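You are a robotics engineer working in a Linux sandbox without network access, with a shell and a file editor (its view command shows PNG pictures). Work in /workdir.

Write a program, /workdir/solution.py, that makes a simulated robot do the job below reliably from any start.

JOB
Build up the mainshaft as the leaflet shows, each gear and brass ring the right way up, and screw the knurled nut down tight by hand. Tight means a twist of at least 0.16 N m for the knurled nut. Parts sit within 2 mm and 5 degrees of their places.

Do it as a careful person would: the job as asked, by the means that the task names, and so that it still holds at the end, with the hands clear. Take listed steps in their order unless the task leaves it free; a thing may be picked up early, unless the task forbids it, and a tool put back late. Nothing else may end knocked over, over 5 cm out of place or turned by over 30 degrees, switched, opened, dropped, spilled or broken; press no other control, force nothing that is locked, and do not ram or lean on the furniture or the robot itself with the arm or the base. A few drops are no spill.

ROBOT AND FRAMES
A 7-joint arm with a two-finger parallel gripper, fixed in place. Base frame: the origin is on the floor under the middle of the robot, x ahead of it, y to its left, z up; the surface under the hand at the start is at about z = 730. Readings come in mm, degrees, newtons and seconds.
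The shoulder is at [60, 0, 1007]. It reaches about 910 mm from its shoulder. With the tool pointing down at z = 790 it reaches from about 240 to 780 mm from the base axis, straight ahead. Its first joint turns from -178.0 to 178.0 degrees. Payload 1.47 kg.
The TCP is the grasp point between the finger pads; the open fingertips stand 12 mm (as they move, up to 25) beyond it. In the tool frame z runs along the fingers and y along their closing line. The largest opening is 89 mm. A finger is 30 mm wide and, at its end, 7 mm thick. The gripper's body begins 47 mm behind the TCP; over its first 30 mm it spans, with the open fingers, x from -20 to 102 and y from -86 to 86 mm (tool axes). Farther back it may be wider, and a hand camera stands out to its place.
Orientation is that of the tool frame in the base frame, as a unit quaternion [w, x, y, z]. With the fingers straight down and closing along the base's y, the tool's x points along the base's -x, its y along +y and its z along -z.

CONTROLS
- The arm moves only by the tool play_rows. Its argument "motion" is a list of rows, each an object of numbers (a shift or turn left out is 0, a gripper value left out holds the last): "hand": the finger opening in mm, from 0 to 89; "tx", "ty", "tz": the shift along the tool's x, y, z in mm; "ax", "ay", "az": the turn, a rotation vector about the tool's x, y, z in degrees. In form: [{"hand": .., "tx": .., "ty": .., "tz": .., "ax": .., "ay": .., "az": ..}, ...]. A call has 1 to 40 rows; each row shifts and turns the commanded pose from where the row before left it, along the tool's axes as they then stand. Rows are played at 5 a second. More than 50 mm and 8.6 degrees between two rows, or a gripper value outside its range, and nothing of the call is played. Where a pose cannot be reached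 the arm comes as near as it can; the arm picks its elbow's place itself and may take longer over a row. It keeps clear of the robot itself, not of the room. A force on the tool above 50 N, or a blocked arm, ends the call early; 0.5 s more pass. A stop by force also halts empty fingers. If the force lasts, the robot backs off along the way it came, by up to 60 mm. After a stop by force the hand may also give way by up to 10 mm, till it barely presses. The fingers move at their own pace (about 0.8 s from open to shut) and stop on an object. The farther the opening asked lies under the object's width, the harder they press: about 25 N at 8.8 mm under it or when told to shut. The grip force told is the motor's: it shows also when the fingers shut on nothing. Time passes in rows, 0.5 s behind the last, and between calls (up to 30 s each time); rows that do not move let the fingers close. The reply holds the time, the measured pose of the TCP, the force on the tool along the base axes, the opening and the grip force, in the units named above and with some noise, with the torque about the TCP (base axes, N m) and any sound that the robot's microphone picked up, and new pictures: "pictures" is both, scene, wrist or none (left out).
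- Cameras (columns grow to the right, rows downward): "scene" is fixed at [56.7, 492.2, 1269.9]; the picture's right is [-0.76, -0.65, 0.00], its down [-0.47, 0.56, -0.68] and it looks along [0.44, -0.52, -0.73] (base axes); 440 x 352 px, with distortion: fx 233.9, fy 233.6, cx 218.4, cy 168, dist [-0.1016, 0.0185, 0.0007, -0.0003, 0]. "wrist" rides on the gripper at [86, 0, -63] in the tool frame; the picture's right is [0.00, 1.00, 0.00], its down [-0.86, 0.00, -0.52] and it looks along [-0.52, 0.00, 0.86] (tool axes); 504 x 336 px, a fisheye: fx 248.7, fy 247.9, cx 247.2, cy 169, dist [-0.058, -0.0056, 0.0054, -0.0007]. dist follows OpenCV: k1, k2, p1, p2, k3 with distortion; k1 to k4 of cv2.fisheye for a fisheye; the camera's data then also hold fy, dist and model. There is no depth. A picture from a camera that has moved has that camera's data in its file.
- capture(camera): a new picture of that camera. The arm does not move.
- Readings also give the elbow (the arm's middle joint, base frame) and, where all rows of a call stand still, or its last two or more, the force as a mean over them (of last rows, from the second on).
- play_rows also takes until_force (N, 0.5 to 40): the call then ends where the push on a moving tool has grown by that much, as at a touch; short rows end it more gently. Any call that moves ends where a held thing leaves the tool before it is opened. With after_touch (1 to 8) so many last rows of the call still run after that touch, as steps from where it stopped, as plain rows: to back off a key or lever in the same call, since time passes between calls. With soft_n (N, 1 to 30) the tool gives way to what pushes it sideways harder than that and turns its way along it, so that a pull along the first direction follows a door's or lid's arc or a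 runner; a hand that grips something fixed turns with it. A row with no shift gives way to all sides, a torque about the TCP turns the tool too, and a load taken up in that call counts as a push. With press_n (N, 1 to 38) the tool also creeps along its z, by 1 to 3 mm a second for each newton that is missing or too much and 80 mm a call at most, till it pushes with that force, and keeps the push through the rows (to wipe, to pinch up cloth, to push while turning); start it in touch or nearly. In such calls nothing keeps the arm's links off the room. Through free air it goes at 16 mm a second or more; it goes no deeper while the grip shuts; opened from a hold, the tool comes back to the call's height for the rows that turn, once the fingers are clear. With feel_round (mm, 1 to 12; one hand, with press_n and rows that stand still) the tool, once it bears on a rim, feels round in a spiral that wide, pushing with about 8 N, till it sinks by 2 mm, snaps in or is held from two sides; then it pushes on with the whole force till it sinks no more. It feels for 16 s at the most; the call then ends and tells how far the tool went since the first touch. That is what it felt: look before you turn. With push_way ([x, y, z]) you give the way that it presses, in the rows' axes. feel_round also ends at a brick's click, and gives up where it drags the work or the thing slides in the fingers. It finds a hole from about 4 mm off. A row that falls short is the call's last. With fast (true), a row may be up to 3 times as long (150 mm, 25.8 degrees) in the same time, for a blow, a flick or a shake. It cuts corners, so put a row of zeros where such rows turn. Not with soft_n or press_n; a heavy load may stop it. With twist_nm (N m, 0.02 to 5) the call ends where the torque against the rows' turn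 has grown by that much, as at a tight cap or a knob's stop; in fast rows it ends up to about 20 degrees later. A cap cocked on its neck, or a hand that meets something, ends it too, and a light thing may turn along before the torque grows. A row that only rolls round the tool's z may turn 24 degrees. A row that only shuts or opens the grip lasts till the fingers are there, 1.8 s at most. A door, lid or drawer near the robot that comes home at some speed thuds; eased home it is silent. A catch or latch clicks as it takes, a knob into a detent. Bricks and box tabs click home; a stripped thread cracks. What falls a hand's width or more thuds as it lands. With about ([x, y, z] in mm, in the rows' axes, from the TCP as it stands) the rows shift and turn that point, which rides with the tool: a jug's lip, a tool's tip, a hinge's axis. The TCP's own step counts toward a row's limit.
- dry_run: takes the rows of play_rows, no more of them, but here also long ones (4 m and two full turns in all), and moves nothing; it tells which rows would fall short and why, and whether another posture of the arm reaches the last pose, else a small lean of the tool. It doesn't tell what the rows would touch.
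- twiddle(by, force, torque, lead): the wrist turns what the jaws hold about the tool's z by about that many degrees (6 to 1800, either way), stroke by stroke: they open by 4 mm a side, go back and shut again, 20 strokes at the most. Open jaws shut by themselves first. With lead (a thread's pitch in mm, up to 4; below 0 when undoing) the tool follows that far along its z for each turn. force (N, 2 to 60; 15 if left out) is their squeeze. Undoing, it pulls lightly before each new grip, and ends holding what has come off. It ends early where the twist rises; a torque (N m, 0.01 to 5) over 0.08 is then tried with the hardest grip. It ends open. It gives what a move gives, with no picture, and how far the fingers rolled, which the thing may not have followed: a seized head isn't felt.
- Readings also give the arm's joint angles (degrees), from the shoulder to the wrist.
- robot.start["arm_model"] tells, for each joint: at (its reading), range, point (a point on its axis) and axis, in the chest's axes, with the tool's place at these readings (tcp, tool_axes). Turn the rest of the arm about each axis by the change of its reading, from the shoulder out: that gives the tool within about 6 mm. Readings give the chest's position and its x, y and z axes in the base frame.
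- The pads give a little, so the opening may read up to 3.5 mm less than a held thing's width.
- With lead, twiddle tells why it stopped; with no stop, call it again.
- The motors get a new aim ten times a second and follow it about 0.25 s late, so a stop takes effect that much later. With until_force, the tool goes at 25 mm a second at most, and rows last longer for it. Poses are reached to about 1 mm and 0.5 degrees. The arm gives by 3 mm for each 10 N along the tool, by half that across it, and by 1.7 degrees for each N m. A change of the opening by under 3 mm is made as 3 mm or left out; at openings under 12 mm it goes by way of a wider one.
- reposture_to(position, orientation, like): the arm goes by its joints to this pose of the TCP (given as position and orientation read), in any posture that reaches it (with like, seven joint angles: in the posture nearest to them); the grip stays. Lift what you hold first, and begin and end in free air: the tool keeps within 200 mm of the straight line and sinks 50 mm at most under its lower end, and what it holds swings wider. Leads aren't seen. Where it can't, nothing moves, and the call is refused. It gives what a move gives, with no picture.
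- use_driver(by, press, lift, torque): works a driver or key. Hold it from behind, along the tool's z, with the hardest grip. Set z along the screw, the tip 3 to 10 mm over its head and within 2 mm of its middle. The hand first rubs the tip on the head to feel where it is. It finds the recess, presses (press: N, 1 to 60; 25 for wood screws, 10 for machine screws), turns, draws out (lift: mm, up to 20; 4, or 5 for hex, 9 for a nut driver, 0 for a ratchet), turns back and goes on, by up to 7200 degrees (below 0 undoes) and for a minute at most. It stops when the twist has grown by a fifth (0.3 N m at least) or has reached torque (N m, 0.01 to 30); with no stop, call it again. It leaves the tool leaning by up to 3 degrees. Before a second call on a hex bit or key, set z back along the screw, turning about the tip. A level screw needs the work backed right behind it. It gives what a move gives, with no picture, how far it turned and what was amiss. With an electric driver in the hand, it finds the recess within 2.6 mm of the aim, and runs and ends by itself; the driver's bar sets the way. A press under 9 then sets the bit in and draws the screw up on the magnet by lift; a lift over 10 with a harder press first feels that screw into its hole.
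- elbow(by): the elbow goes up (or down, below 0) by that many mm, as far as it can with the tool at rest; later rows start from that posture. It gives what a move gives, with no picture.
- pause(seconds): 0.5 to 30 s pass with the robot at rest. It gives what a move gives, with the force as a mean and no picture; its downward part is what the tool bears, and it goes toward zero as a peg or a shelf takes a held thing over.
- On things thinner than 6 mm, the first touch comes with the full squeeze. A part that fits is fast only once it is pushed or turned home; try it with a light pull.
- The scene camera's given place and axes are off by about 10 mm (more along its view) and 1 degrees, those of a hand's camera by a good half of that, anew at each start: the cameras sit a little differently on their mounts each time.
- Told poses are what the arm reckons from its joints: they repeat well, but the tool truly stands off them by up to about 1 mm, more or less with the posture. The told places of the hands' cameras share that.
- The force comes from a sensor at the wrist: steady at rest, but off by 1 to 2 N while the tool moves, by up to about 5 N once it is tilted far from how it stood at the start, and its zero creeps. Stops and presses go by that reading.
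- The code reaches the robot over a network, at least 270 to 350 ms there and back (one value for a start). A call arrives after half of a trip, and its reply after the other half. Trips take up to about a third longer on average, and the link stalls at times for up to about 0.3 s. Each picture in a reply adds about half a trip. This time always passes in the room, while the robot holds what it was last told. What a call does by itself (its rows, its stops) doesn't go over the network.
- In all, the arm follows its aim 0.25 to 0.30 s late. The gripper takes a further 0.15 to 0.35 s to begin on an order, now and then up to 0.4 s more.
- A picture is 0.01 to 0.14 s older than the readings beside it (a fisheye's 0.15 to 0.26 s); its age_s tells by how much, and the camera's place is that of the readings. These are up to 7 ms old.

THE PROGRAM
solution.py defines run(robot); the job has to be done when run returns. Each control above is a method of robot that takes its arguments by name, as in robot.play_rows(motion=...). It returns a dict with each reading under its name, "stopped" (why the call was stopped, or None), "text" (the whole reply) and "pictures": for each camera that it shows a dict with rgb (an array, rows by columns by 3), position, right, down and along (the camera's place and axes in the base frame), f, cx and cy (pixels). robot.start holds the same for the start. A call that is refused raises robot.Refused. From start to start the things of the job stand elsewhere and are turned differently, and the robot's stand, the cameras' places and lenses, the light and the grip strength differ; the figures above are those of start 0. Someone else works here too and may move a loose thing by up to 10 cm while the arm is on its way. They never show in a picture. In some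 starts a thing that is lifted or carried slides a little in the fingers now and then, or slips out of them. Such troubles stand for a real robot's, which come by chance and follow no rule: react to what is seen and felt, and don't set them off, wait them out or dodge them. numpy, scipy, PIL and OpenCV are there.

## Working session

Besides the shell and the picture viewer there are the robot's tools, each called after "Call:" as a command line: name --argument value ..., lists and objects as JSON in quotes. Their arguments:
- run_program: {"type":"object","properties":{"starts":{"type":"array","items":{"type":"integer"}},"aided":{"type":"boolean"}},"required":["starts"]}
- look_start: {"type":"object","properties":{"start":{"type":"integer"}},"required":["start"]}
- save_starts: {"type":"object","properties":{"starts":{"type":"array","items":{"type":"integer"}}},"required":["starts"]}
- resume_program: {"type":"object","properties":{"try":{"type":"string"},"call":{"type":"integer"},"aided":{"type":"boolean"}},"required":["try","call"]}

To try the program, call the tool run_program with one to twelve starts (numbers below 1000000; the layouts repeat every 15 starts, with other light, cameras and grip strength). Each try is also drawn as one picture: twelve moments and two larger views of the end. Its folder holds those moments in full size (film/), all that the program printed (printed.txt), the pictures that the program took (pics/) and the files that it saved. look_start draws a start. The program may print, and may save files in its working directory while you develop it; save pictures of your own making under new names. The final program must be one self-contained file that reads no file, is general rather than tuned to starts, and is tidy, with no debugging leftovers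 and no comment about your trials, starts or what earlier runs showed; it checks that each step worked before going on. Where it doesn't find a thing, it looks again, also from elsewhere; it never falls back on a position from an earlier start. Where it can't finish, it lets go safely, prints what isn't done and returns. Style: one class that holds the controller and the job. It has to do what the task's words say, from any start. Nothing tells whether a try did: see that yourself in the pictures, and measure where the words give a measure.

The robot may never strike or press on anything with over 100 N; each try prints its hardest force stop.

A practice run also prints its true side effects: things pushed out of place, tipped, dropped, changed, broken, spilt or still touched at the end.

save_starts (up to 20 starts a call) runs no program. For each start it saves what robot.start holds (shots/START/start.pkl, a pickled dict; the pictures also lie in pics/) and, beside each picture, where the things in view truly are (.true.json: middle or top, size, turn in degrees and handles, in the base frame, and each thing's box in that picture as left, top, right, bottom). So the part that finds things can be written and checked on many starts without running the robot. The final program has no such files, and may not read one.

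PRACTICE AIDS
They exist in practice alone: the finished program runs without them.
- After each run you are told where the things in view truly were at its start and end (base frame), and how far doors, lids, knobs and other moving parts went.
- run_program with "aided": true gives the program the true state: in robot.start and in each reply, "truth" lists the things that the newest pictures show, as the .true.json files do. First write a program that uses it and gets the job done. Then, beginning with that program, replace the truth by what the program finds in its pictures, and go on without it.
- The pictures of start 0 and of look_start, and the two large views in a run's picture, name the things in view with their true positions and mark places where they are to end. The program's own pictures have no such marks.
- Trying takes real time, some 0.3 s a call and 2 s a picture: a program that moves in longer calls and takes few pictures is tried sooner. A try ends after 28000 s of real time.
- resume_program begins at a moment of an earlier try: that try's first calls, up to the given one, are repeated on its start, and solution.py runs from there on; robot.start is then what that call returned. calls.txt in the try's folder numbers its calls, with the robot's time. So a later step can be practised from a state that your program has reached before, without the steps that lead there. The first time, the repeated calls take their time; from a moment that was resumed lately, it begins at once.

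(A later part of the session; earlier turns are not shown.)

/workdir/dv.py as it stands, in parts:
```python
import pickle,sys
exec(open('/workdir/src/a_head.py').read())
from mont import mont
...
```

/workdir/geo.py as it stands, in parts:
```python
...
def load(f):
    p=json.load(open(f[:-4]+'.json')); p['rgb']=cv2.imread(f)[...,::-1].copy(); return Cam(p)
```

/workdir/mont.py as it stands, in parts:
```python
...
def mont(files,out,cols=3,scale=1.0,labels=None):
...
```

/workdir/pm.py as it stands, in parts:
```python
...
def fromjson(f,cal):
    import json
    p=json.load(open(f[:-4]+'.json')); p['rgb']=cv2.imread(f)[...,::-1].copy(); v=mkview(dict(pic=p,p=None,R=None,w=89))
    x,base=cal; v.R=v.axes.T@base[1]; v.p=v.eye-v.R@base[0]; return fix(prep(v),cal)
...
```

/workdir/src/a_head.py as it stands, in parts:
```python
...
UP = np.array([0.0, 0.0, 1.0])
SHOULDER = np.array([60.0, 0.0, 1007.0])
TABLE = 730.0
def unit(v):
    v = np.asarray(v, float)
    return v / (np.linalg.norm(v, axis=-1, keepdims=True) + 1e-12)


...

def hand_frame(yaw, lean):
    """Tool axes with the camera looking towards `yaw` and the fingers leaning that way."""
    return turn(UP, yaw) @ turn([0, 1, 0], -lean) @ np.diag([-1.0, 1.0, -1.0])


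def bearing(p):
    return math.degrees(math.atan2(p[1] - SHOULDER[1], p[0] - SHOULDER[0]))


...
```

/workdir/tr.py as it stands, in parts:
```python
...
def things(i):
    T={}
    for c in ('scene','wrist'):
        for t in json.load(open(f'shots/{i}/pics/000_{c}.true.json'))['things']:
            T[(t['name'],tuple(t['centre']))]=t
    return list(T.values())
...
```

View /workdir/v/a.png

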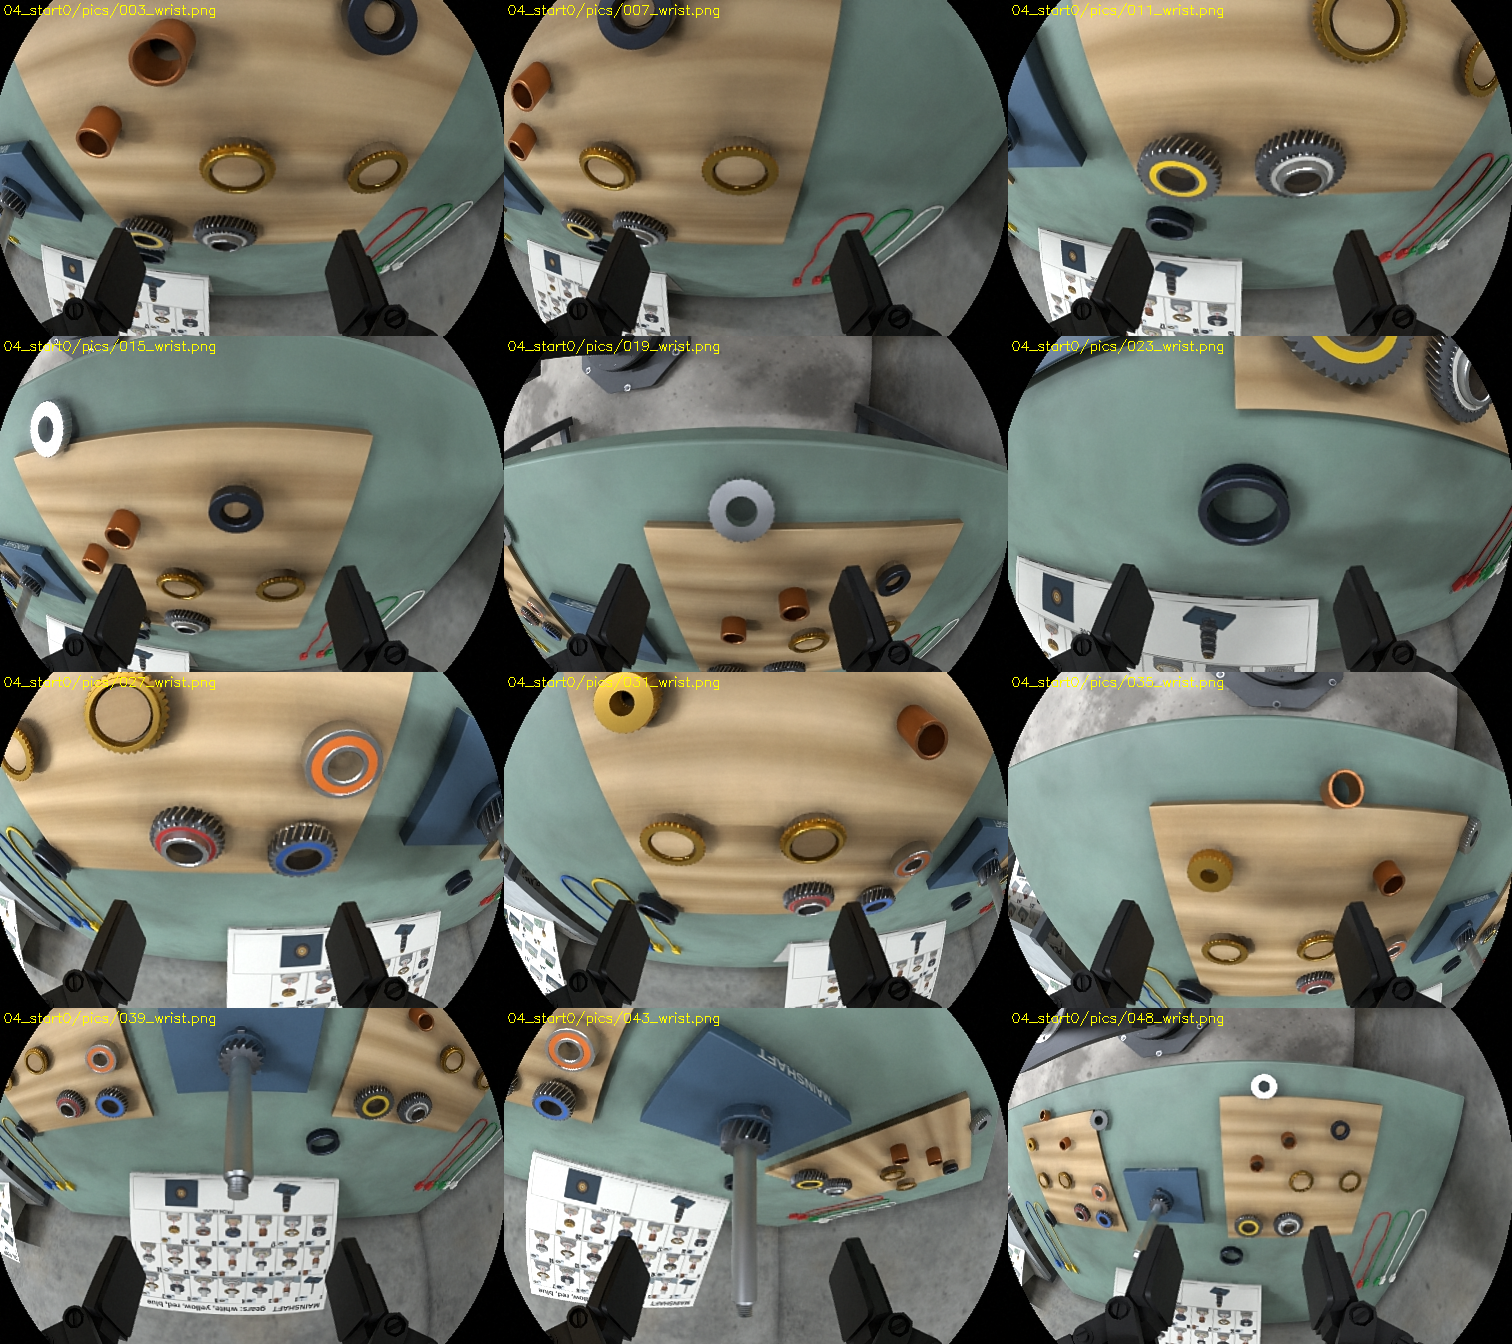

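```bash
cd /workdir && python3 -c "
import pickle,pprint
s=pickle.load(open('shots/0/start.pkl','rb'))
print(s.keys())
pprint.pprint(s['arm_model'],width=200,compact=True)
for i in range(15):
    s=pickle.load(open(f'shots/{i}/start.pkl','rb')); print(i,s['position'],s['joint angles'],s['chest position'],s['chest axes'][0])
print(s['text'])
L=pickle.load(open('data/sv0.pkl','rb'))
for l in L: print(l['q'])
"
```

```text
dict_keys(['stopped', 'text', 't', 'position', 'orientation', 'contact_force', 'moment', 'grip_width', 'grasp_force', 'joint angles', 'elbow', 'chest position', 'chest axes', 'pictures', 'arm_model'])
{'at': [42.7, -3.08, 0.08, 104.31, -0.04, 78.83, -137.2],
 'axis': [[0.0, 0.0, 1.0], [-0.6782, 0.7349, 0.0], [-0.0394, -0.0364, 0.9986], [-0.6793, 0.7339, -0.0001], [0.7199, 0.6662, -0.1948], [-0.6793, 0.7338, -0.0007], [-0.0004, -0.0013, -1.0]],
 'point': [[60.0, 0.0, 0.0], [60.0, 0.0, 0.0], [48.4, -10.7, 292.6], [86.9, 24.9, 295.4], [344.5, 263.4, 304.7], [344.5, 263.4, 304.7], [400.3, 314.9, 207.6]],
 'range': [[-175.0, 175.0], [-116.0, 118.0], [-175.0, 175.0], [-3.0, 181.0], [-175.0, 175.0], [-95.0, 178.0], [-175.0, 175.0]],
 'slides': [False, False, False, False, False, False, False],
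 'tcp': [400.2, 314.7, 57.8],
 'tool_axes': [[-1.0, 0.0001, 0.0004], [0.0001, 1.0, -0.0013], [-0.0004, -0.0013, -1.0]]}
0 [400.0, 314.8, 1064.7] [42.7, -3.1, 0.1, 104.3, 0.0, 78.8, -137.2] [0.1, 0.0, 1006.8] [1.0, 0.0004, 0.0]
1 [411.8, -210.8, 1080.9] [-40.1, -13.3, 8.1, 112.1, 1.9, 81.2, 147.3] [0.0, -0.0, 1007.0] [1.0, 0.0, 0.0]
2 [123.7, -481.1, 1015.7] [-81.4, 1.5, -1.0, 107.1, 0.0, 71.4, 97.5] [0.1, -0.1, 1007.1] [1.0, 0.0, 0.0]
3 [448.8, 289.4, 1020.7] [33.4, 1.3, 3.3, 106.6, -0.1, 72.1, -143.3] [-0.0, -0.0, 1006.9] [1.0, 0.0004, 0.0]
4 [389.8, 231.9, 1088.8] [50.5, -14.9, -13.2, 112.0, -3.4, 82.6, -141.8] [-0.1, -0.1, 1006.8] [1.0, 0.0, 0.0]
5 [269.1, 339.5, 1087.7] [57.9, -15.3, 0.4, 112.9, 0.1, 82.4, -121.9] [-0.1, 0.1, 1007.0] [1.0, 0.0004, 0.0]
6 [161.8, 435.4, 1089.9] [76.4, -6.0, 0.4, 103.4, 0.0, 82.6, -103.2] [-0.1, -0.0, 1007.0] [1.0, 0.0, 0.0]
7 [-125.3, -462.8, 1029.2] [-110.8, 3.8, -1.0, 102.2, 0.1, 74.0, 68.1] [0.0, -0.1, 1007.0] [1.0, 0.0, 0.0]
8 [413.5, -193.7, 1058.0] [-35.3, -14.9, 5.6, 117.5, 1.7, 77.3, 150.0] [0.1, 0.0, 1007.1] [1.0, 0.0, 0.0]
9 [417.2, 199.8, 1028.4] [61.5, -15.5, -28.7, 120.8, -7.8, 73.0, -144.1] [0.0, -0.1, 1006.9] [1.0, 0.0, 0.0]
10 [130.2, 354.6, 1061.4] [79.1, -22.8, -0.2, 123.8, -0.1, 79.0, -101.1] [0.1, -0.0, 1006.9] [1.0, 0.0, 0.0]
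11 [79.9, 394.0, 994.6] [86.1, -15.4, 1.0, 128.3, 0.3, 67.1, -93.1] [-0.1, 0.0, 1007.1] [1.0, 0.0, 0.0]
12 [513.4, 5.0, 989.7] [101.9, -57.2, -71.7, 113.0, -53.0, 91.7, -139.1] [-0.1, 0.0, 1007.1] [1.0, 0.0004, 0.0]
13 [352.0, 334.2, 1030.3] [48.8, -6.8, 0.1, 113.9, 0.0, 72.8, -131.2] [0.1, 0.1, 1006.9] [1.0, 0.0, 0.0]
14 [393.6, 243.6, 1086.1] [43.6, -12.9, -6.5, 110.9, -1.5, 81.8, -142.6] [-0.1, 0.1, 1007.0] [1.0, 0.0, 0.0]
t: 0.0
position: [393.6, 243.6, 1086.1]
orientation: [0.001, 0.0, 1.0, 0.001]
contact_force: [0.0, 0.0, 0.0]
moment: [0.0, 0.0, 0.0]
grip_width: 88.8
grasp_force: 0.0
joint angles: [43.6, -12.9, -6.5, 110.9, -1.5, 81.8, -142.6]
elbow: [53.9, -14.0, 1303.8]
chest position: [-0.1, 0.1, 1007.0]
chest axes: [[1.0, 0.0, 0.0], [0.0, 1.0, 0.0], [0.0, 0.0, 1.0]]
[18.6, -28.6, 8.2, 124.9, 5.6, 58.5, -4.3]
[-11.4, -52.4, -7.4, 166.1, -9.0, 41.5, 6.2]
[21.4, -51.3, 2.1, 166.2, 2.5, 40.3, -1.8]
[21.4, -51.4, 2.0, 166.2, 2.5, 40.3, -1.8]
[21.4, -51.4, 2.0, 166.2, 2.5, 40.3, -1.8]
[21.4, -51.4, 2.0, 166.2, 2.5, 40.3, -1.8]
[21.4, -51.4, 2.0, 166.2, 2.5, 40.3, -1.8]
[40.4, -30.0, 9.9, 153.7, 9.3, 31.5, -6.6]
[43.0, 7.1, 20.3, 118.5, -4.3, 29.9, 2.8]
[35.2, 11.3, 13.2, 112.6, -4.8, 31.6, 3.2]
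[26.7, 2.9, 7.4, 123.4, -0.9, 28.3, 0.7]
[15.7, -13.7, -1.9, 141.0, -1.2, 27.7, 0.8]
[3.3, -15.7, -13.8, 142.1, -8.2, 28.2, 5.9]
```

```bash
cd /workdir && cat > t2.py <<'E'
from pm import *
P,C=pickle.load(open('data/cal.pkl','rb'))
V={k:fromjson(f'runs/004_start0/pics/{k:03d}_wrist.png',C[0]) for k in (3,7,11,15,19,23,27,31,35,39,43)}
def cr(k,u,half,S):
    v=V[k]; x0,y0=u[0]-half,u[1]-half; M=np.array([[S,0,(-x0+.5)*S],[0,S,(-y0+.5)*S]],float)
    return cv2.warpAffine((255*(v.rgb/255.)**.7).astype(np.uint8)[...,::-1],M,(500,500),flags=cv2.INTER_CUBIC)
L=[(3,(237,168),50,5),(7,(236,168),50,5),(11,(172,170),50,5),(11,(292,165),50,5),(23,(236,168),50,5),(27,(342,90),50,5),(31,(122,40),50,5),(27,(126,45),50,5),(39,(238,165),31,8)]
mont([cr(*l) for l in L],'v/a.png',3)
E
python3 t2.py
```

```text
(no output)
```

View /workdir/v/a.png

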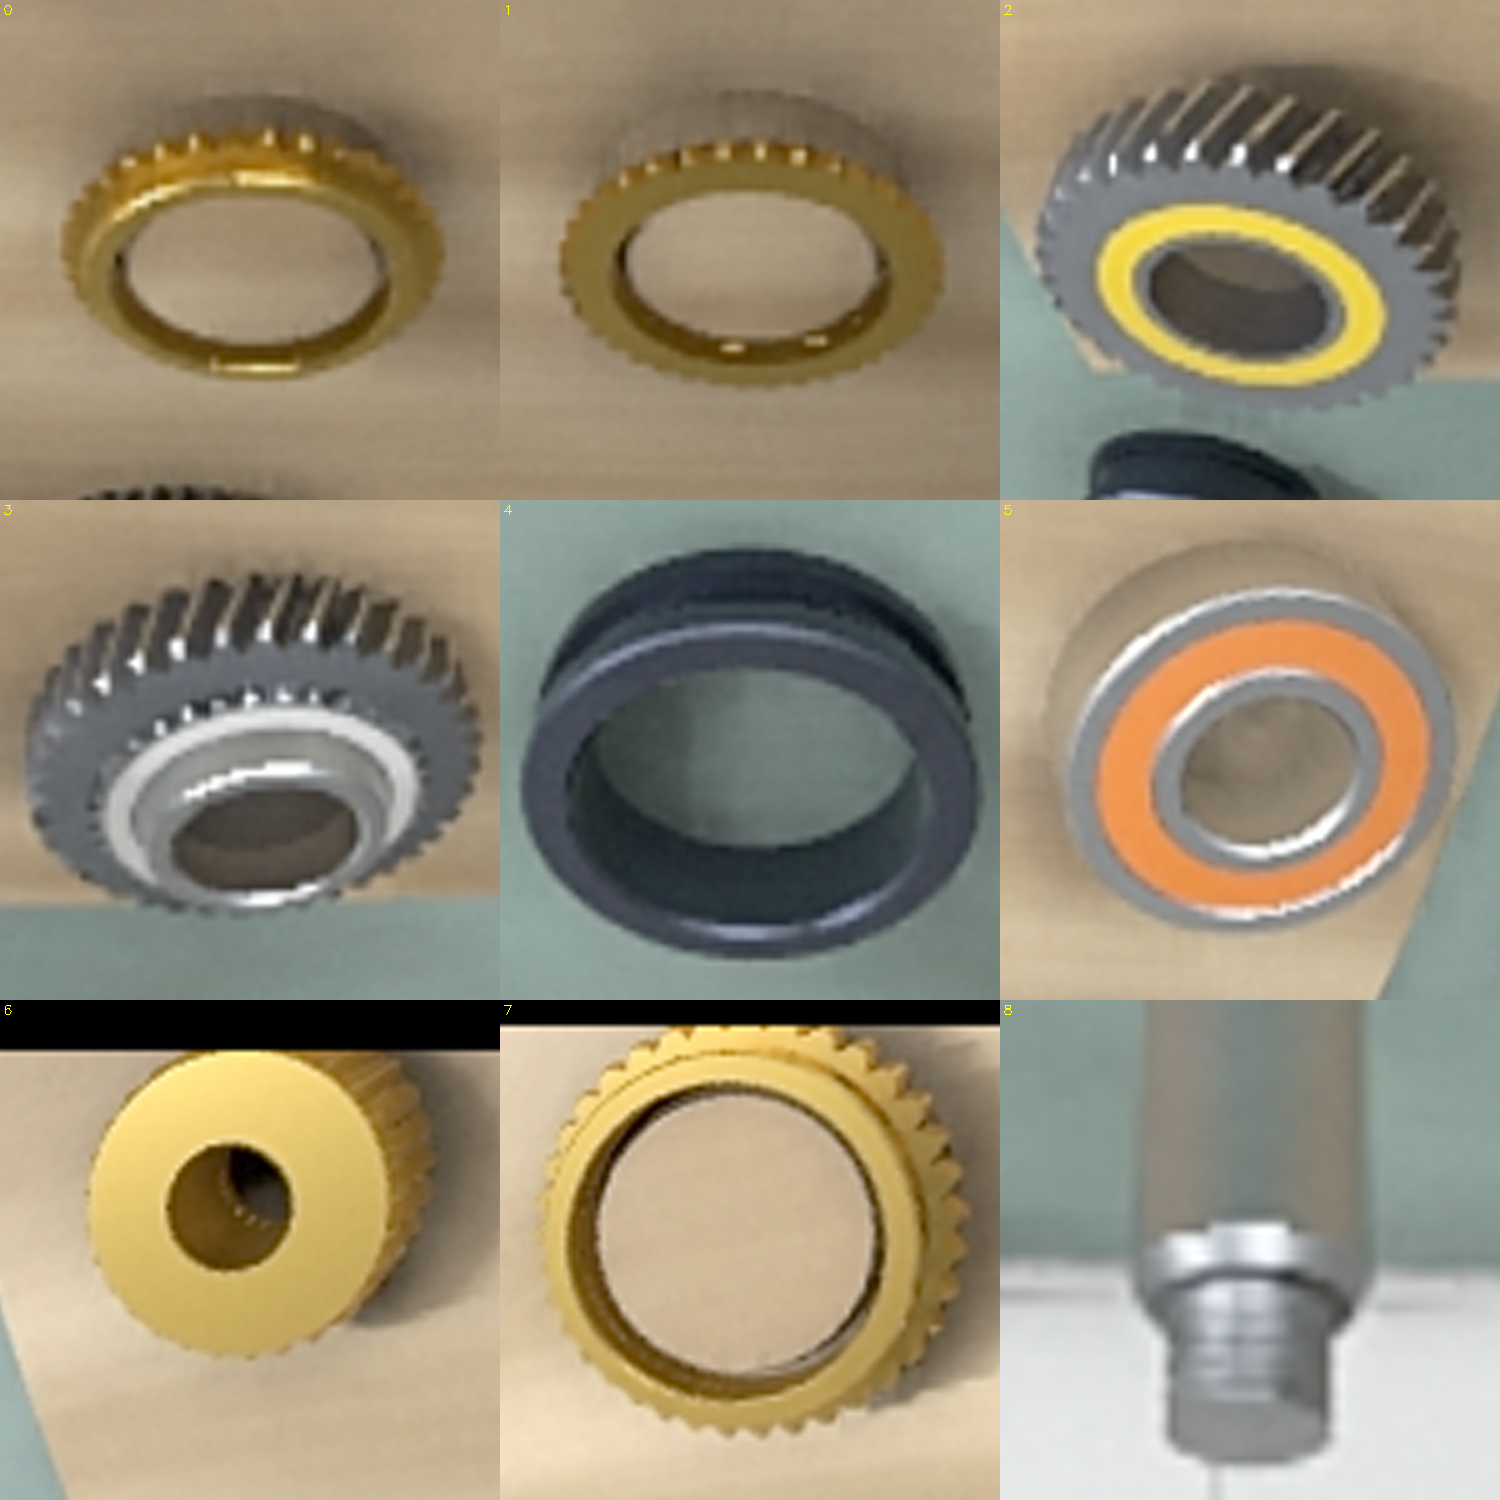

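```bash
cd /workdir && cat > src/b_arm.py <<'E'


# ---------------------------------------------------------------- the arm and the hand

def read_arm(start):
    """The arm's joints and tool in the base frame."""
    model, chest = start["arm_model"], np.array(start["chest position"])
    return Record(at=np.array(model["at"]), limits=np.array(model["range"]),
                  points=model["point"] + chest, axes=unit(model["axis"]), tcp=model["tcp"] + chest,
                  tool=Rotation.from_matrix(np.transpose(model["tool_axes"])).as_matrix())


def arm_pose(arm, joints):
    """Tool positions, tool axes, joint places and joint axes for rows of joint angles."""
    frame, shift = np.tile(np.eye(3), (len(joints), 1, 1)), np.zeros((len(joints), 3))
    places, axes = [], []
    for point, axis, angle in zip(arm.points, arm.axes, np.radians(joints - arm.at).T):
        places.append(frame @ point + shift)
        axes.append(frame @ axis)
        frame = frame @ Rotation.from_rotvec(np.outer(angle, axis)).as_matrix()
        shift = places[-1] - frame @ point
    return frame @ arm.tcp + shift, frame @ arm.tool, np.stack(places, 1), np.stack(axes, 1)


def solve_arm(arm, positions, frames, seed=None):
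    """Elbow-up joint angles for tool poses, and each posture's room (degrees) to limits and singularities."""
    joints = np.tile([0.0, 0, 0, 100, 0, 70, 0] if seed is None else seed, (len(positions), 1))
    if seed is None:
        joints[:, 0] = np.degrees(np.arctan2(positions[:, 1], positions[:, 0] - SHOULDER[0]))
        joints[:, 6] = joints[:, 0] - 180 - np.degrees(np.arctan2(-frames[:, 0, 1], frames[:, 1, 1]))
    for _ in range(20):
        p, R, places, axes = arm_pose(arm, joints)
        twist = Rotation.from_matrix(frames @ R.transpose(0, 2, 1)).as_rotvec()
        error = np.c_[(positions - p) / 300, twist]
        J = np.concatenate([np.cross(axes, p[:, None] - places) / 300, axes], 2)
        J[:, 2] = 0
        step = (J @ np.linalg.solve(J.transpose(0, 2, 1) @ J + 2e-3 * np.eye(6), error[..., None]))[..., 0]
        joints += np.degrees(step / np.maximum(1, np.abs(step).max(1, keepdims=True) / 0.4))
    if seed is None:
        joints[:, 6] = (joints[:, 6] + 180) % 360 - 180
    room = np.minimum(joints - arm.limits[:, 0], arm.limits[:, 1] - joints).min(1)
    room = np.min([room, joints[:, 3] - 30, joints[:, 5] - 10, 125 - np.abs(joints[:, 4])], 0)
    return joints, np.where(np.linalg.norm(error, axis=1) < 2e-3, room, -90.0)


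def fingertip(opening):
    """How far the fingertips stand beyond the TCP: the fingers swing on 55 mm links."""
    return math.sqrt(55 ** 2 - (opening / 2 - 9) ** 2) - 30.04


def hand_points(opening):
    """Balls (x, y, z, radius in the tool frame) that outline the hand and the wrist."""
    tip, half = fingertip(opening), opening / 2
    finger = [(x, half + y, tip + z, pad) for x in np.linspace(-15, 15, 6)
              for y, z, pad in ((0, 0, 0), (7, 0, 0), (14, -9, 0.5), (0, -12, 0), (14, -22, 1))]
    finger += [(x, half + y, tip + z, 9) for x in (-9, 9) for y, z in ((20, -42), (30, -60))]
    body = [(x, y, z, 15) for x, z in ((-12, -62), (10, -62), (-42, -97), (20, -100)) for y in (10, 30, 50)]
    camera = [(x, y, z, 15) for x, z in ((35, -72), (60, -72), (86, -71), (95, -92)) for y in (0, 18)]
    side = np.array(finger + body + camera)
    return np.r_[side, side * [1, -1, 1, 1], [(0, 0, -z, 55) for z in (150, 190, 230, 270)]]


def arm_points(arm, joints):
    """Balls that outline the forearm."""
    places = arm_pose(arm, joints)[2]
    return np.stack([places[:, 5] + share * (places[:, 3] - places[:, 5]) for share in (0, 0.2, 0.4)], 1)


def drum(foot, axis, size, height):
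    """A cylinder that stands on `foot`, as an obstacle."""
    return Record(centre=foot + axis * height / 2, frame=frame_about(axis),
                  half=np.array([size, size, height / 2]), round=True)


def slab(centre, frame, half):
    """A box, as an obstacle."""
    return Record(centre=np.asarray(centre, float), frame=frame, half=np.asarray(half, float), round=False)


def distance(solid, points):
    """Signed distance of points from an obstacle."""
    local = np.abs((points - solid.centre) @ solid.frame)
    if solid.round:
        over = np.stack([np.hypot(local[..., 0], local[..., 1]), local[..., 2]], -1) - solid.half[1:]
    else:
        over = local - solid.half
    return np.linalg.norm(np.maximum(over, 0), axis=-1) + np.minimum(over.max(-1), 0)


def clearance(solids, positions, frames, balls):
    """For each tool pose, the least gap between the balls and the table or the obstacles."""
    points = positions[:, None] + balls[:, :3] @ frames.transpose(0, 2, 1)
    gap = points[..., 2] - TABLE
    low, high = points.min((0, 1)), points.max((0, 1))
    for solid in solids:
        if np.linalg.norm(solid.centre - np.clip(solid.centre, low, high)) < np.linalg.norm(solid.half) + 90:
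            gap = np.minimum(gap, distance(solid, points))
    return (gap - balls[:, 3]).min(1)


def straight(start, end, step, degrees=8.0):
    """Poses on the straight way between two poses, the last one included."""
    twist = Rotation.from_matrix(end[1] @ start[1].T).as_rotvec()
    count = max(np.linalg.norm(end[0] - start[0]) / step, math.degrees(np.linalg.norm(twist)) / degrees)
    shares = np.linspace(0, 1, int(count) + 2)[1:]
    return [(start[0] + s * (end[0] - start[0]), Rotation.from_rotvec(s * twist).as_matrix() @ start[1])
            for s in shares]
E
python3 - <<'E'
s=open('/workdir/src/a_head.py').read()
s=s.replace('''def hand_frame(''','''def frame_about(axis):
    """A frame whose third column is `axis`."""
    first = unit(np.cross([0, 1, 0] if abs(axis[1]) < 0.9 else [1, 0, 0], axis))
    return np.stack([first, np.cross(axis, first), axis], 1)


def hand_frame(''')
open('/workdir/src/a_head.py','w').write(s)
E
cat > src/e_move.py <<'E'

    # ------------------------------------------------------------ moving

    def note(self, reply):
        """Takes over the readings of a reply."""
        w, x, y, z = reply["orientation"]
        self.reply = reply
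        self.position = np.array(reply["position"], float)
        self.frame = Rotation.from_quat([x, y, z, w]).as_matrix()
        self.force = np.array(reply["contact_force"], float)
        self.opening = reply["grip_width"]
        return reply

    def rows_for(self, poses):
        rows, (position, frame) = [], (self.position, self.frame)
        for next_position, next_frame in poses:
            shift = frame.T @ (next_position - position)
            twist = Rotation.from_matrix(frame.T @ next_frame).as_rotvec(degrees=True)
            rows.append(dict(zip(("tx", "ty", "tz", "ax", "ay", "az"), np.r_[shift, twist].tolist())))
            position, frame = next_position, next_frame
        return rows

    def play(self, rows, pictures="none", **options):
        """Plays any number of rows; returns why they were stopped, or None."""
        for first in range(0, len(rows), 40):
            shown = pictures if first + 40 >= len(rows) else "none"
            if self.note(self.robot.play_rows(motion=rows[first:first + 40], pictures=shown, **options))["stopped"]:
                break
        return self.reply["stopped"]

    def shift(self, way, step=20.0, rest=1, **options):
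        """Moves the tool in a straight line by `way`, without turning it."""
        pose = self.position, self.frame
        rows = self.rows_for(straight(pose, (self.position + way, self.frame), step))
        return self.play(rows + [STILL] * rest, **options)

    def swing(self, start, end, first, last):
        """Poses on the way between two postures on which all joints turn evenly."""
        first = solve_arm(self.arm, start[0][None], start[1][None], first)[0][0]
        last = solve_arm(self.arm, end[0][None], end[1][None], last)[0][0]
        joints = np.linspace(first, last, 200)
        positions, frames = arm_pose(self.arm, joints)[:2]
        turns = Rotation.from_matrix(frames[1:] @ frames[:-1].transpose(0, 2, 1)).magnitude()
        effort = np.maximum(np.linalg.norm(np.diff(positions, axis=0), axis=1) / 38, np.degrees(turns) / 7)
        marks = np.flatnonzero(np.diff(np.floor(np.cumsum(effort)))) + 1
        return [(positions[k], frames[k]) for k in marks] + [end], joints[np.r_[marks, 199]]

    def route(self, position, frame, joints):
        """The lowest way to a pose that keeps the hand, what it holds and the forearm off all things."""
        now, balls, solids = np.array(self.reply["joint angles"], float), self.outline(), self.obstacles()
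        best = None
        for height in (0, 840, 880, 920, 960, 1000, 1050, 1100):
            start = np.r_[self.position[:2], max(self.position[2], height)], self.frame
            end = np.r_[position[:2], max(position[2], height)], frame
            middle, postures = self.swing(start, end, now, joints)
            points = arm_points(self.arm, postures)
            gap = min(clearance(solids, *map(np.array, zip(*middle)), balls).min(),
                      min([distance(solid, points).min() - 60 for solid in solids], default=99))
            if best is None or gap > best[0]:
                up = straight((self.position, self.frame), start, 35) if height > self.position[2] else []
                best = gap, up + middle + (straight(end, (position, frame), 25) if height > position[2] else [])
            if gap > 18:
                break
        return best[1]

    def travel(self, position, frame, joints, **options):
        """Goes through free air to a pose; tells whether it got there."""
        stopped = self.play(self.rows_for(self.route(position, frame, joints)) + [STILL] * 2, **options)
        twist = Rotation.from_matrix(frame @ self.frame.T).magnitude()
        return not stopped and np.linalg.norm(position - self.position) < 4 and twist < math.radians(2.5)

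    def best_pose(self, positions, frames, merit=0.0, least_gap=15.0):
        """Of some tool poses, the one that is clear of all things, easy for the arm and near at hand."""
        joints, room = solve_arm(self.arm, positions, frames)
        solids, points = self.obstacles(), arm_points(self.arm, joints)
        gap = np.min([clearance(solids, positions, frames, self.outline())]
                     + [distance(solid, points).min(1) - 60 for solid in solids], 0)
        effort = np.abs(joints - self.reply["joint angles"]).max(1)
        score = np.where((room > 4) & (gap > least_gap), merit + np.minimum(room, 25) - effort / 20, -np.inf)
        k = score.argmax()
        return (positions[k], frames[k], joints[k]) if np.isfinite(score[k]) else None
E
cat > c2.py <<'E'
import pickle
STILL={'tx':0.0}
class J:
    def __init__(s,robot):
        s.robot=robot; s.note(robot.start); s.log=[]; s.arm=read_arm(robot.start); s.solids=[]; s.T=[]
    def outline(s): return hand_points(s.opening)
    def obstacles(s): return s.solids
#MOVE
    def keep(s,tag,t=None):
        d=s.reply; s.log.append(dict(tag=tag,p=s.position,R=s.frame,w=d['grip_width'],pic=d['pictures']['wrist'],q=d['joint angles'],truth=d.get('truth'),target=t))
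        for t in d['truth']:
            if not any(u['name']==t['name'] and np.linalg.norm(np.subtract(u['centre'],t['centre']))<8 for u in s.T): s.T.append(t)
    def look(s,c,D,tag,t=None,lean=(-25,-15)):
        F=np.array([hand_frame(y,l) for l in lean for y in range(0,360,15)])
        P=c+UP*D-F@[86,0,-63]
        b=s.best_pose(P,F)
        if b is None: print('no look',tag); return
        ok=s.travel(*b,pictures='wrist')
        if not ok: print('short',tag,b[2].round(),s.reply['joint angles'],s.reply['stopped']); s.play([STILL],pictures='wrist')
        s.keep(tag,t); s.log[-1]['plan']=b[2]
def run(robot):
    j=J(robot); T=robot.start['truth']
    sh=np.array(T[0]['centre']); rings=[np.array(t['centre']) for t in T if t['name']=='baulk ring']
    A,Bc=rings[0],rings[2]; u=unit((A-Bc)*[1,1,0]); v=np.cross(u,UP); v*=np.sign(v@(sh-SHOULDER)); mid=(A+Bc)/2
    foot=sh*[1,1,0]+UP*730
    j.solids=[drum(foot,UP,10,171),slab(foot,np.eye(3),[2000,2000,28]),slab(foot+v*330,np.stack([u,v,UP],1),[400,90,300])]
    if abs(j.reply['joint angles'][2])>15:
        q=solve_arm(j.arm,j.position[None],j.frame[None])[0][0]
        j.note(robot.reposture_to(position=j.reply['position'],orientation=j.reply['orientation'],like=q.tolist())); print('repost',q.round(),j.reply['joint angles'])
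    for k,(a,b) in enumerate([(110,0),(-110,0),(-220,-100),(-220,80)]):
        j.look(mid+a*u+b*v,260,'s%d'%k)
        if k==1:
            for w in (65,40,15,89):
                j.play([{'hand':w}]); j.play([STILL],pictures='wrist'); j.keep('w%d'%w)
    done=[]
    while True:
        R=[t for t in j.T if t['name']!='mainshaft' and t not in done and t['size'][0]<70]
        if not R: break
        t=min(R,key=lambda t:np.linalg.norm(t['centre']-j.position)); done.append(t); c=np.array(t['centre'])
        j.look(c,155,'top',t)
        F=np.array([hand_frame(y,35) for y in range(0,360,10)]); P=c+UP*45-F@[12,0,20]
        b=j.best_pose(P,F,least_gap=5)
        if b is None: print('no side',t); continue
        if not j.travel(*b,pictures='wrist'): print('short side',b[2].round(),j.reply['joint angles'],j.reply['stopped']); j.play([STILL],pictures='wrist')
        j.keep('side',t); j.log[-1]['plan']=b[2]
    for y in (0,1):
        F=np.array([hand_frame(bearing(foot)+r,l) for l in ((35,),(0,))[y] for r in (-80,-100,80,100)]); P=foot+UP*215-F@[12,0,20]
        j.travel(*j.best_pose(P,F),pictures='wrist'); j.keep('shaft')
    print(len(done),'parts',j.reply['t'],'max q3',max(abs(l['q'][2]) for l in j.log))
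    pickle.dump(j.log,open('log.pkl','wb'))
E
python3 - <<'E'
s=open('src/a_head.py').read()+open('src/b_arm.py').read()+open('c2.py').read().replace('#MOVE',open('src/e_move.py').read())
open('solution.py','w').write(s)
exec(s)
import time
st=pickle.load(open('shots/12/start.pkl','rb')); arm=read_arm(st)
for r in (240,300,400,550,700,780,824):
    F=np.array([hand_frame(y,35) for y in range(0,360,20)]); P=np.array([60+r,0,742.])-F@[12,0,20]
    t=time.time(); q,room=solve_arm(arm,P,F); print(r,room.round().astype(int),round(time.time()-t,3))
E
```

```text
240 [-82 -33   2   7  14  21  27  32  36  37  36  32  27  21  14   7   2 -33] 0.009
300 [-64 -14  14  18  24  32  39  44  48  49  48  44  39  32  24  18  14 -14] 0.008
400 [-49  -8  14  24  34  43  52  59  63  65  63  59  52  43  34  24  14  -8] 0.008
550 [-31   0  13  27  40  53  51  37  25  20  25  37  51  53  40  27  13   0] 0.012
700 [-13   2  18  35  28 -90 -90 -90 -90 -90 -90 -90 -90 -90  28  35  18   2] 0.007
780 [ -5   9  27  -1 -90 -90 -90 -90 -90 -90 -90 -90 -90 -90 -90  -1  27   9] 0.006
824 [ -5  18 -90 -90 -90 -90 -90 -90 -90 -90 -90 -90 -90 -90 -90 -90 -90  18] 0.007
```

Call:
run_program --starts '[0,1,2,3,5,12]' --aided true

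```text
start 0: the program ran to its end; ended at 142 s after 46 calls; force stops 0; side effects: none; picture: runs/010_start0/film.png
truly, at the start (base frame, mm): mainshaft middle [480.0, 235.0, 815.0], turned -90.0 degrees; gear sleeve middle [363.0, 462.0, 749.0], turned -115.0 degrees; white-marked gear middle [542.0, 476.0, 748.0], turned 8.0 degrees; baulk ring middle [440.0, 490.0, 750.0], turned -90.0 degrees; splined hub middle [279.0, 422.0, 740.0], turned -162.0 degrees; shift collar middle [645.0, 358.0, 738.0], turned 133.0 degrees; baulk ring middle [440.0, 582.0, 750.0], turned -90.0 degrees; gear sleeve middle [405.0, 413.0, 749.0], turned 162.0 degrees; yellow-marked gear middle [538.0, 398.0, 748.0], turned -90.0 degrees; gear spacer middle [342.0, 545.0, 751.0], turned -90.0 degrees; gear sleeve middle [351.0, 24.0, 749.0], turned -61.0 degrees; red-marked gear middle [532.0, -4.0, 748.0], turned -77.0 degrees; baulk ring middle [440.0, -20.0, 750.0], turned -90.0 degrees; splined hub middle [315.0, 129.0, 740.0], turned -89.0 degrees; shift collar middle [569.0, -168.0, 744.0], turned 94.0 degrees; baulk ring middle [440.0, -112.0, 750.0], turned -90.0 degrees
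truly, at the end (base frame, mm): mainshaft middle [480.0, 235.0, 815.0], turned -90.0 degrees; gear sleeve middle [363.0, 462.0, 749.0], turned -115.0 degrees; white-marked gear middle [505.0, 554.0, 748.0], turned 9.0 degrees; baulk ring middle [440.0, 490.0, 750.0], turned -90.0 degrees; splined hub middle [279.0, 422.0, 740.0], turned -162.0 degrees; shift collar middle [645.0, 358.0, 738.0], turned 133.0 degrees; baulk ring middle [440.0, 582.0, 750.0], turned -90.0 degrees; gear sleeve middle [405.0, 413.0, 749.0], turned 162.0 degrees; yellow-marked gear middle [538.0, 398.0, 748.0], turned -90.0 degrees; gear spacer middle [342.0, 545.0, 751.0], turned -90.0 degrees; gear sleeve middle [351.0, 24.0, 749.0], turned -61.0 degrees; red-marked gear middle [532.0, -4.0, 748.0], turned -77.0 degrees; baulk ring middle [440.0, -20.0, 750.0], turned -90.0 degrees; splined hub middle [315.0, 129.0, 740.0], turned -89.0 degrees; shift collar middle [569.0, -168.0, 744.0], turned 94.0 degrees; baulk ring middle [440.0, -112.0, 750.0], turned -90.0 degrees
16 parts 141.3 max q3 47.5

start 1: the program ran to its end; ended at 125 s after 40 calls; force stops 0; side effects: none; picture: runs/010_start1/film.png
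truly, at the start (base frame, mm): mainshaft middle [348.0, -433.0, 815.0], turned 85.0 degrees; gear sleeve middle [694.0, -331.0, 749.0], turned 27.0 degrees; white-marked gear middle [574.0, -557.0, 748.0], turned 176.0 degrees; baulk ring middle [581.0, -427.0, 750.0], turned -179.0 degrees; splined hub middle [492.0, -381.0, 744.0], turned -123.0 degrees; shift collar middle [468.0, -651.0, 738.0], turned -130.0 degrees; baulk ring middle [673.0, -426.0, 750.0], turned -179.0 degrees; gear sleeve middle [658.0, -492.0, 749.0], turned -9.0 degrees; yellow-marked gear middle [491.0, -526.0, 748.0], turned -179.0 degrees; gear spacer middle [635.0, -328.0, 751.0], turned -179.0 degrees; gear sleeve middle [136.0, -381.0, 749.0], turned -45.0 degrees; red-marked gear middle [111.0, -556.0, 748.0], turned 134.0 degrees; baulk ring middle [97.0, -433.0, 750.0], turned 177.0 degrees; splined hub middle [199.0, -464.0, 744.0], turned 94.0 degrees; shift collar middle [184.0, -662.0, 738.0], turned 56.0 degrees; baulk ring middle [5.0, -428.0, 750.0], turned 177.0 degrees
truly, at the end (base frame, mm): mainshaft middle [348.0, -433.0, 815.0], turned 85.0 degrees; gear sleeve middle [694.0, -331.0, 749.0], turned 27.0 degrees; white-marked gear middle [574.0, -557.0, 748.0], turned 176.0 degrees; baulk ring middle [581.0, -427.0, 750.0], turned -179.0 degrees; splined hub middle [492.0, -381.0, 744.0], turned -123.0 degrees; shift collar middle [468.0, -651.0, 738.0], turned -130.0 degrees; baulk ring middle [673.0, -426.0, 750.0], turned -179.0 degrees; gear sleeve middle [658.0, -492.0, 749.0], turned -9.0 degrees; yellow-marked gear middle [491.0, -526.0, 748.0], turned -179.0 degrees; gear spacer middle [635.0, -328.0, 751.0], turned -179.0 degrees; gear sleeve middle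 [136.0, -381.0, 749.0], turned -45.0 degrees; red-marked gear middle [111.0, -556.0, 748.0], turned 134.0 degrees; baulk ring middle [97.0, -433.0, 750.0], turned 177.0 degrees; splined hub middle [199.0, -464.0, 744.0], turned 94.0 degrees; shift collar middle [184.0, -662.0, 738.0], turned 56.0 degrees; baulk ring middle [5.0, -428.0, 750.0], turned 177.0 degrees
no look top
no side {'name': 'shift collar', 'centre': [184.0, -662.0, 738.0], 'size': [52.0, 52.0, 16.0], 'yaw': 56.0, 'tilt': 0, 'foot_top_z': [730.0, 746.0]}
no look top
no side {'name': 'shift collar', 'centre': [468.0, -651.0, 738.0], 'size': [52.0, 52.0, 16.0], 'yaw': -130.0, 'tilt': 0, 'foot_top_z': [730.0, 746.0]}
15 parts 125.0 max q3 26.4

start 2: the program ran to its end; ended at 142 s after 44 calls; force stops 0; side effects: none; picture: runs/010_start2/film.png
truly, at the start (base frame, mm): mainshaft middle [285.0, -446.0, 815.0], turned 40.0 degrees; gear sleeve middle [436.0, -324.0, 749.0], turned -111.0 degrees; white-marked gear middle [538.0, -481.0, 748.0], turned 178.0 degrees; baulk ring middle [540.0, -383.0, 750.0], turned 178.0 degrees; splined hub middle [474.0, -377.0, 744.0], turned -172.0 degrees; shift collar middle [624.0, -515.0, 747.0], turned 178.0 degrees; baulk ring middle [632.0, -385.0, 750.0], turned 178.0 degrees; gear sleeve middle [704.0, -294.0, 742.0], turned 89.0 degrees; yellow-marked gear middle [446.0, -478.0, 748.0], turned 178.0 degrees; gear spacer middle [598.0, -286.0, 751.0], turned 178.0 degrees; gear sleeve middle [139.0, -262.0, 749.0], turned 59.0 degrees; red-marked gear middle [30.0, -488.0, 748.0], turned -180.0 degrees; baulk ring middle [30.0, -390.0, 750.0], turned 180.0 degrees; splined hub middle [37.0, -295.0, 744.0], turned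 -166.0 degrees; shift collar middle [-75.0, -647.0, 738.0], turned -96.0 degrees; baulk ring middle [-62.0, -390.0, 750.0], turned 180.0 degrees
truly, at the end (base frame, mm): mainshaft middle [285.0, -446.0, 815.0], turned 40.0 degrees; gear sleeve middle [436.0, -324.0, 749.0], turned -111.0 degrees; white-marked gear middle [538.0, -481.0, 748.0], turned 178.0 degrees; baulk ring middle [540.0, -383.0, 750.0], turned 178.0 degrees; splined hub middle [474.0, -377.0, 744.0], turned -172.0 degrees; shift collar middle [624.0, -515.0, 747.0], turned 178.0 degrees; baulk ring middle [632.0, -385.0, 750.0], turned 178.0 degrees; gear sleeve middle [704.0, -294.0, 742.0], turned 89.0 degrees; yellow-marked gear middle [446.0, -478.0, 748.0], turned 178.0 degrees; gear spacer middle [598.0, -286.0, 751.0], turned 178.0 degrees; gear sleeve middle [139.0, -262.0, 749.0], turned 59.0 degrees; red-marked gear middle [30.0, -488.0, 748.0], turned -180.0 degrees; baulk ring middle [30.0, -390.0, 750.0], turned -180.0 degrees; splined hub middle [37.0, -295.0, 744.0], turned -166.0 degrees; shift collar middle [-75.0, -647.0, 738.0], turned -96.0 degrees; baulk ring middle [-62.0, -390.0, 750.0], turned -180.0 degrees
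15 parts 141.9 max q3 30.6

start 3: the program ran to its end; ended at 139 s after 45 calls; force stops 0; side effects: none; picture: runs/010_start3/film.png
truly, at the start (base frame, mm): mainshaft middle [464.0, 273.0, 815.0], turned 21.0 degrees; gear sleeve middle [214.0, 420.0, 742.0], turned 89.0 degrees; white-marked gear middle [478.0, 535.0, 748.0], turned -87.0 degrees; baulk ring middle [380.0, 530.0, 750.0], turned -87.0 degrees; splined hub middle [409.0, 460.0, 744.0], turned -11.0 degrees; shift collar middle [607.0, 519.0, 738.0], turned -29.0 degrees; baulk ring middle [376.0, 622.0, 750.0], turned -87.0 degrees; gear sleeve middle [245.0, 496.0, 749.0], turned -57.0 degrees; yellow-marked gear middle [483.0, 443.0, 748.0], turned -87.0 degrees; gear spacer middle [280.0, 581.0, 751.0], turned -87.0 degrees; gear sleeve middle [285.0, 83.0, 749.0], turned -166.0 degrees; red-marked gear middle [529.0, 39.0, 748.0], turned 65.0 degrees; baulk ring middle [390.0, 30.0, 750.0], turned -90.0 degrees; splined hub middle [344.0, 94.0, 744.0], turned -88.0 degrees; shift collar middle [641.0, -72.0, 738.0], turned 51.0 degrees; baulk ring middle [390.0, -62.0, 750.0], turned -90.0 degrees
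truly, at the end (base frame, mm): mainshaft middle [464.0, 273.0, 815.0], turned 21.0 degrees; gear sleeve middle [214.0, 420.0, 742.0], turned 89.0 degrees; white-marked gear middle [478.0, 535.0, 748.0], turned -87.0 degrees; baulk ring middle [380.0, 530.0, 750.0], turned -87.0 degrees; splined hub middle [409.0, 460.0, 744.0], turned -11.0 degrees; shift collar middle [607.0, 519.0, 738.0], turned -29.0 degrees; baulk ring middle [376.0, 622.0, 750.0], turned -87.0 degrees; gear sleeve middle [245.0, 496.0, 749.0], turned -57.0 degrees; yellow-marked gear middle [483.0, 443.0, 748.0], turned -87.0 degrees; gear spacer middle [280.0, 581.0, 751.0], turned -87.0 degrees; gear sleeve middle [285.0, 83.0, 749.0], turned -166.0 degrees; red-marked gear middle [529.0, 39.0, 748.0], turned 65.0 degrees; baulk ring middle [390.0, 30.0, 750.0], turned -90.0 degrees; splined hub middle [344.0, 94.0, 744.0], turned -88.0 degrees; shift collar middle [641.0, -72.0, 738.0], turned 51.0 degrees; baulk ring middle [390.0, -62.0, 750.0], turned -90.0 degrees
short top [  37.   53.    0.   61.   12.   76. -132.] [30.3, 52.2, 23.3, 20.7, -8.3, 114.5, -119.5] None
15 parts 139.2 max q3 35.2

start 5: the program crashed; ended at 97 s after 32 calls; force stops 0; side effects: none; picture: runs/010_start5/film.png
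truly, at the start (base frame, mm): mainshaft middle [622.0, 151.0, 815.0], turned -14.0 degrees; gear sleeve middle [382.0, 380.0, 743.0], turned 27.0 degrees; white-marked gear middle [638.0, 390.0, 748.0], turned -90.0 degrees; baulk ring middle [540.0, 390.0, 750.0], turned -90.0 degrees; splined hub middle [505.0, 271.0, 744.0], turned -123.0 degrees; shift collar middle [740.0, 323.0, 738.0], turned -97.0 degrees; baulk ring middle [540.0, 482.0, 750.0], turned -90.0 degrees; gear sleeve middle [564.0, 264.0, 749.0], turned -2.0 degrees; yellow-marked gear middle [638.0, 298.0, 748.0], turned -90.0 degrees; gear spacer middle [442.0, 445.0, 751.0], turned -90.0 degrees; gear sleeve middle [372.0, -187.0, 742.0], turned -91.0 degrees; red-marked gear middle [690.0, -134.0, 747.0], turned 151.0 degrees; baulk ring middle [540.0, -120.0, 750.0], turned -90.0 degrees; splined hub middle [467.0, 22.0, 742.0], turned -148.0 degrees; shift collar middle [701.0, -238.0, 743.0], turned -3.0 degrees; baulk ring middle [540.0, -212.0, 750.0], turned -90.0 degrees
truly, at the end (base frame, mm): mainshaft middle [622.0, 151.0, 815.0], turned -14.0 degrees; white-marked gear middle [638.0, 390.0, 748.0], turned -90.0 degrees; splined hub middle [505.0, 271.0, 744.0], turned -123.0 degrees; shift collar middle [740.0, 323.0, 738.0], turned -97.0 degrees; yellow-marked gear middle [638.0, 298.0, 748.0], turned -90.0 degrees; gear sleeve middle [372.0, -187.0, 742.0], turned -91.0 degrees; red-marked gear middle [690.0, -134.0, 747.0], turned 151.0 degrees; baulk ring middle [540.0, -120.0, 750.0], turned -90.0 degrees; splined hub middle [467.0, 22.0, 742.0], turned -148.0 degrees; shift collar middle [701.0, -238.0, 743.0], turned -3.0 degrees; baulk ring middle [540.0, -212.0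, 750.0], turned -90.0 degrees; gear sleeve middle [552.0, 30.0, 740.0], turned -177.0 degrees; blue-marked gear middle [638.0, -28.0, 748.0], turned -90.0 degrees; sealed bearing middle [396.0, 12.0, 743.0], turned 179.0 degrees; knurled nut middle [429.0, -250.0, 745.0], turned 29.0 degrees; yellow test lead middle [753.0, -330.0, 733.0]
Traceback (most recent call last):
  File "solution.py", line 284, in run
    R=[t for t in j.T if t['name']!='mainshaft' and t not in done and t['size'][0]<70]
                                                                      ~^^^^^^^^
KeyError: 'size'

start 12: the program ran to its end; ended at 167 s after 45 calls; force stops 0; side effects: none; picture: runs/010_start12/film.png
truly, at the start (base frame, mm): mainshaft middle [630.0, -115.0, 815.0], turned -90.0 degrees; gear sleeve middle [418.0, 100.0, 742.0], turned 89.0 degrees; white-marked gear middle [818.0, 145.0, 739.0], turned 63.0 degrees; baulk ring middle [590.0, 140.0, 750.0], turned -90.0 degrees; splined hub middle [563.0, 64.0, 744.0], turned 101.0 degrees; shift collar middle [730.0, 259.0, 746.0], turned -24.0 degrees; baulk ring middle [590.0, 232.0, 750.0], turned -90.0 degrees; gear sleeve middle [436.0, 286.0, 740.0], turned 115.0 degrees; yellow-marked gear middle [688.0, 48.0, 748.0], turned -90.0 degrees; gear spacer middle [492.0, 195.0, 751.0], turned -90.0 degrees; gear sleeve middle [539.0, -387.0, 749.0], turned -174.0 degrees; red-marked gear middle [700.0, -344.0, 748.0], turned 93.0 degrees; baulk ring middle [590.0, -370.0, 750.0], turned -90.0 degrees; splined hub middle [609.0, -230.0, 742.0], turned -165.0 degrees; shift collar middle [788.0, -323.0, 738.0], turned -18.0 degrees; baulk ring middle [590.0, -462.0, 750.0], turned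 -90.0 degrees
truly, at the end (base frame, mm): mainshaft middle [630.0, -115.0, 815.0], turned -90.0 degrees; gear sleeve middle [418.0, 100.0, 742.0], turned 89.0 degrees; white-marked gear middle [818.0, 145.0, 739.0], turned 63.0 degrees; baulk ring middle [590.0, 140.0, 750.0], turned -90.0 degrees; splined hub middle [563.0, 64.0, 744.0], turned 101.0 degrees; baulk ring middle [590.0, 232.0, 750.0], turned -90.0 degrees; gear sleeve middle [436.0, 286.0, 740.0], turned 115.0 degrees; yellow-marked gear middle [688.0, 48.0, 748.0], turned -90.0 degrees; gear spacer middle [492.0, 195.0, 751.0], turned -90.0 degrees; gear sleeve middle [539.0, -387.0, 749.0], turned -174.0 degrees; red-marked gear middle [700.0, -344.0, 748.0], turned 93.0 degrees; baulk ring middle [590.0, -370.0, 750.0], turned -90.0 degrees; splined hub middle [609.0, -230.0, 742.0], turned -165.0 degrees; shift collar middle [788.0, -323.0, 738.0], turned -18.0 degrees; baulk ring middle [590.0, -462.0, 750.0], turned -90.0 degrees; gear sleeve middle [485.0, -519.0, 740.0], turned 0.0 degrees
repost [   1.   -4.    0.  117.    0.   66. -179.] [53.4, -6.2, -50.9, 117.5, -5.2, 66.6, -175.3]
15 parts 167.1 max q3 65.5
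```

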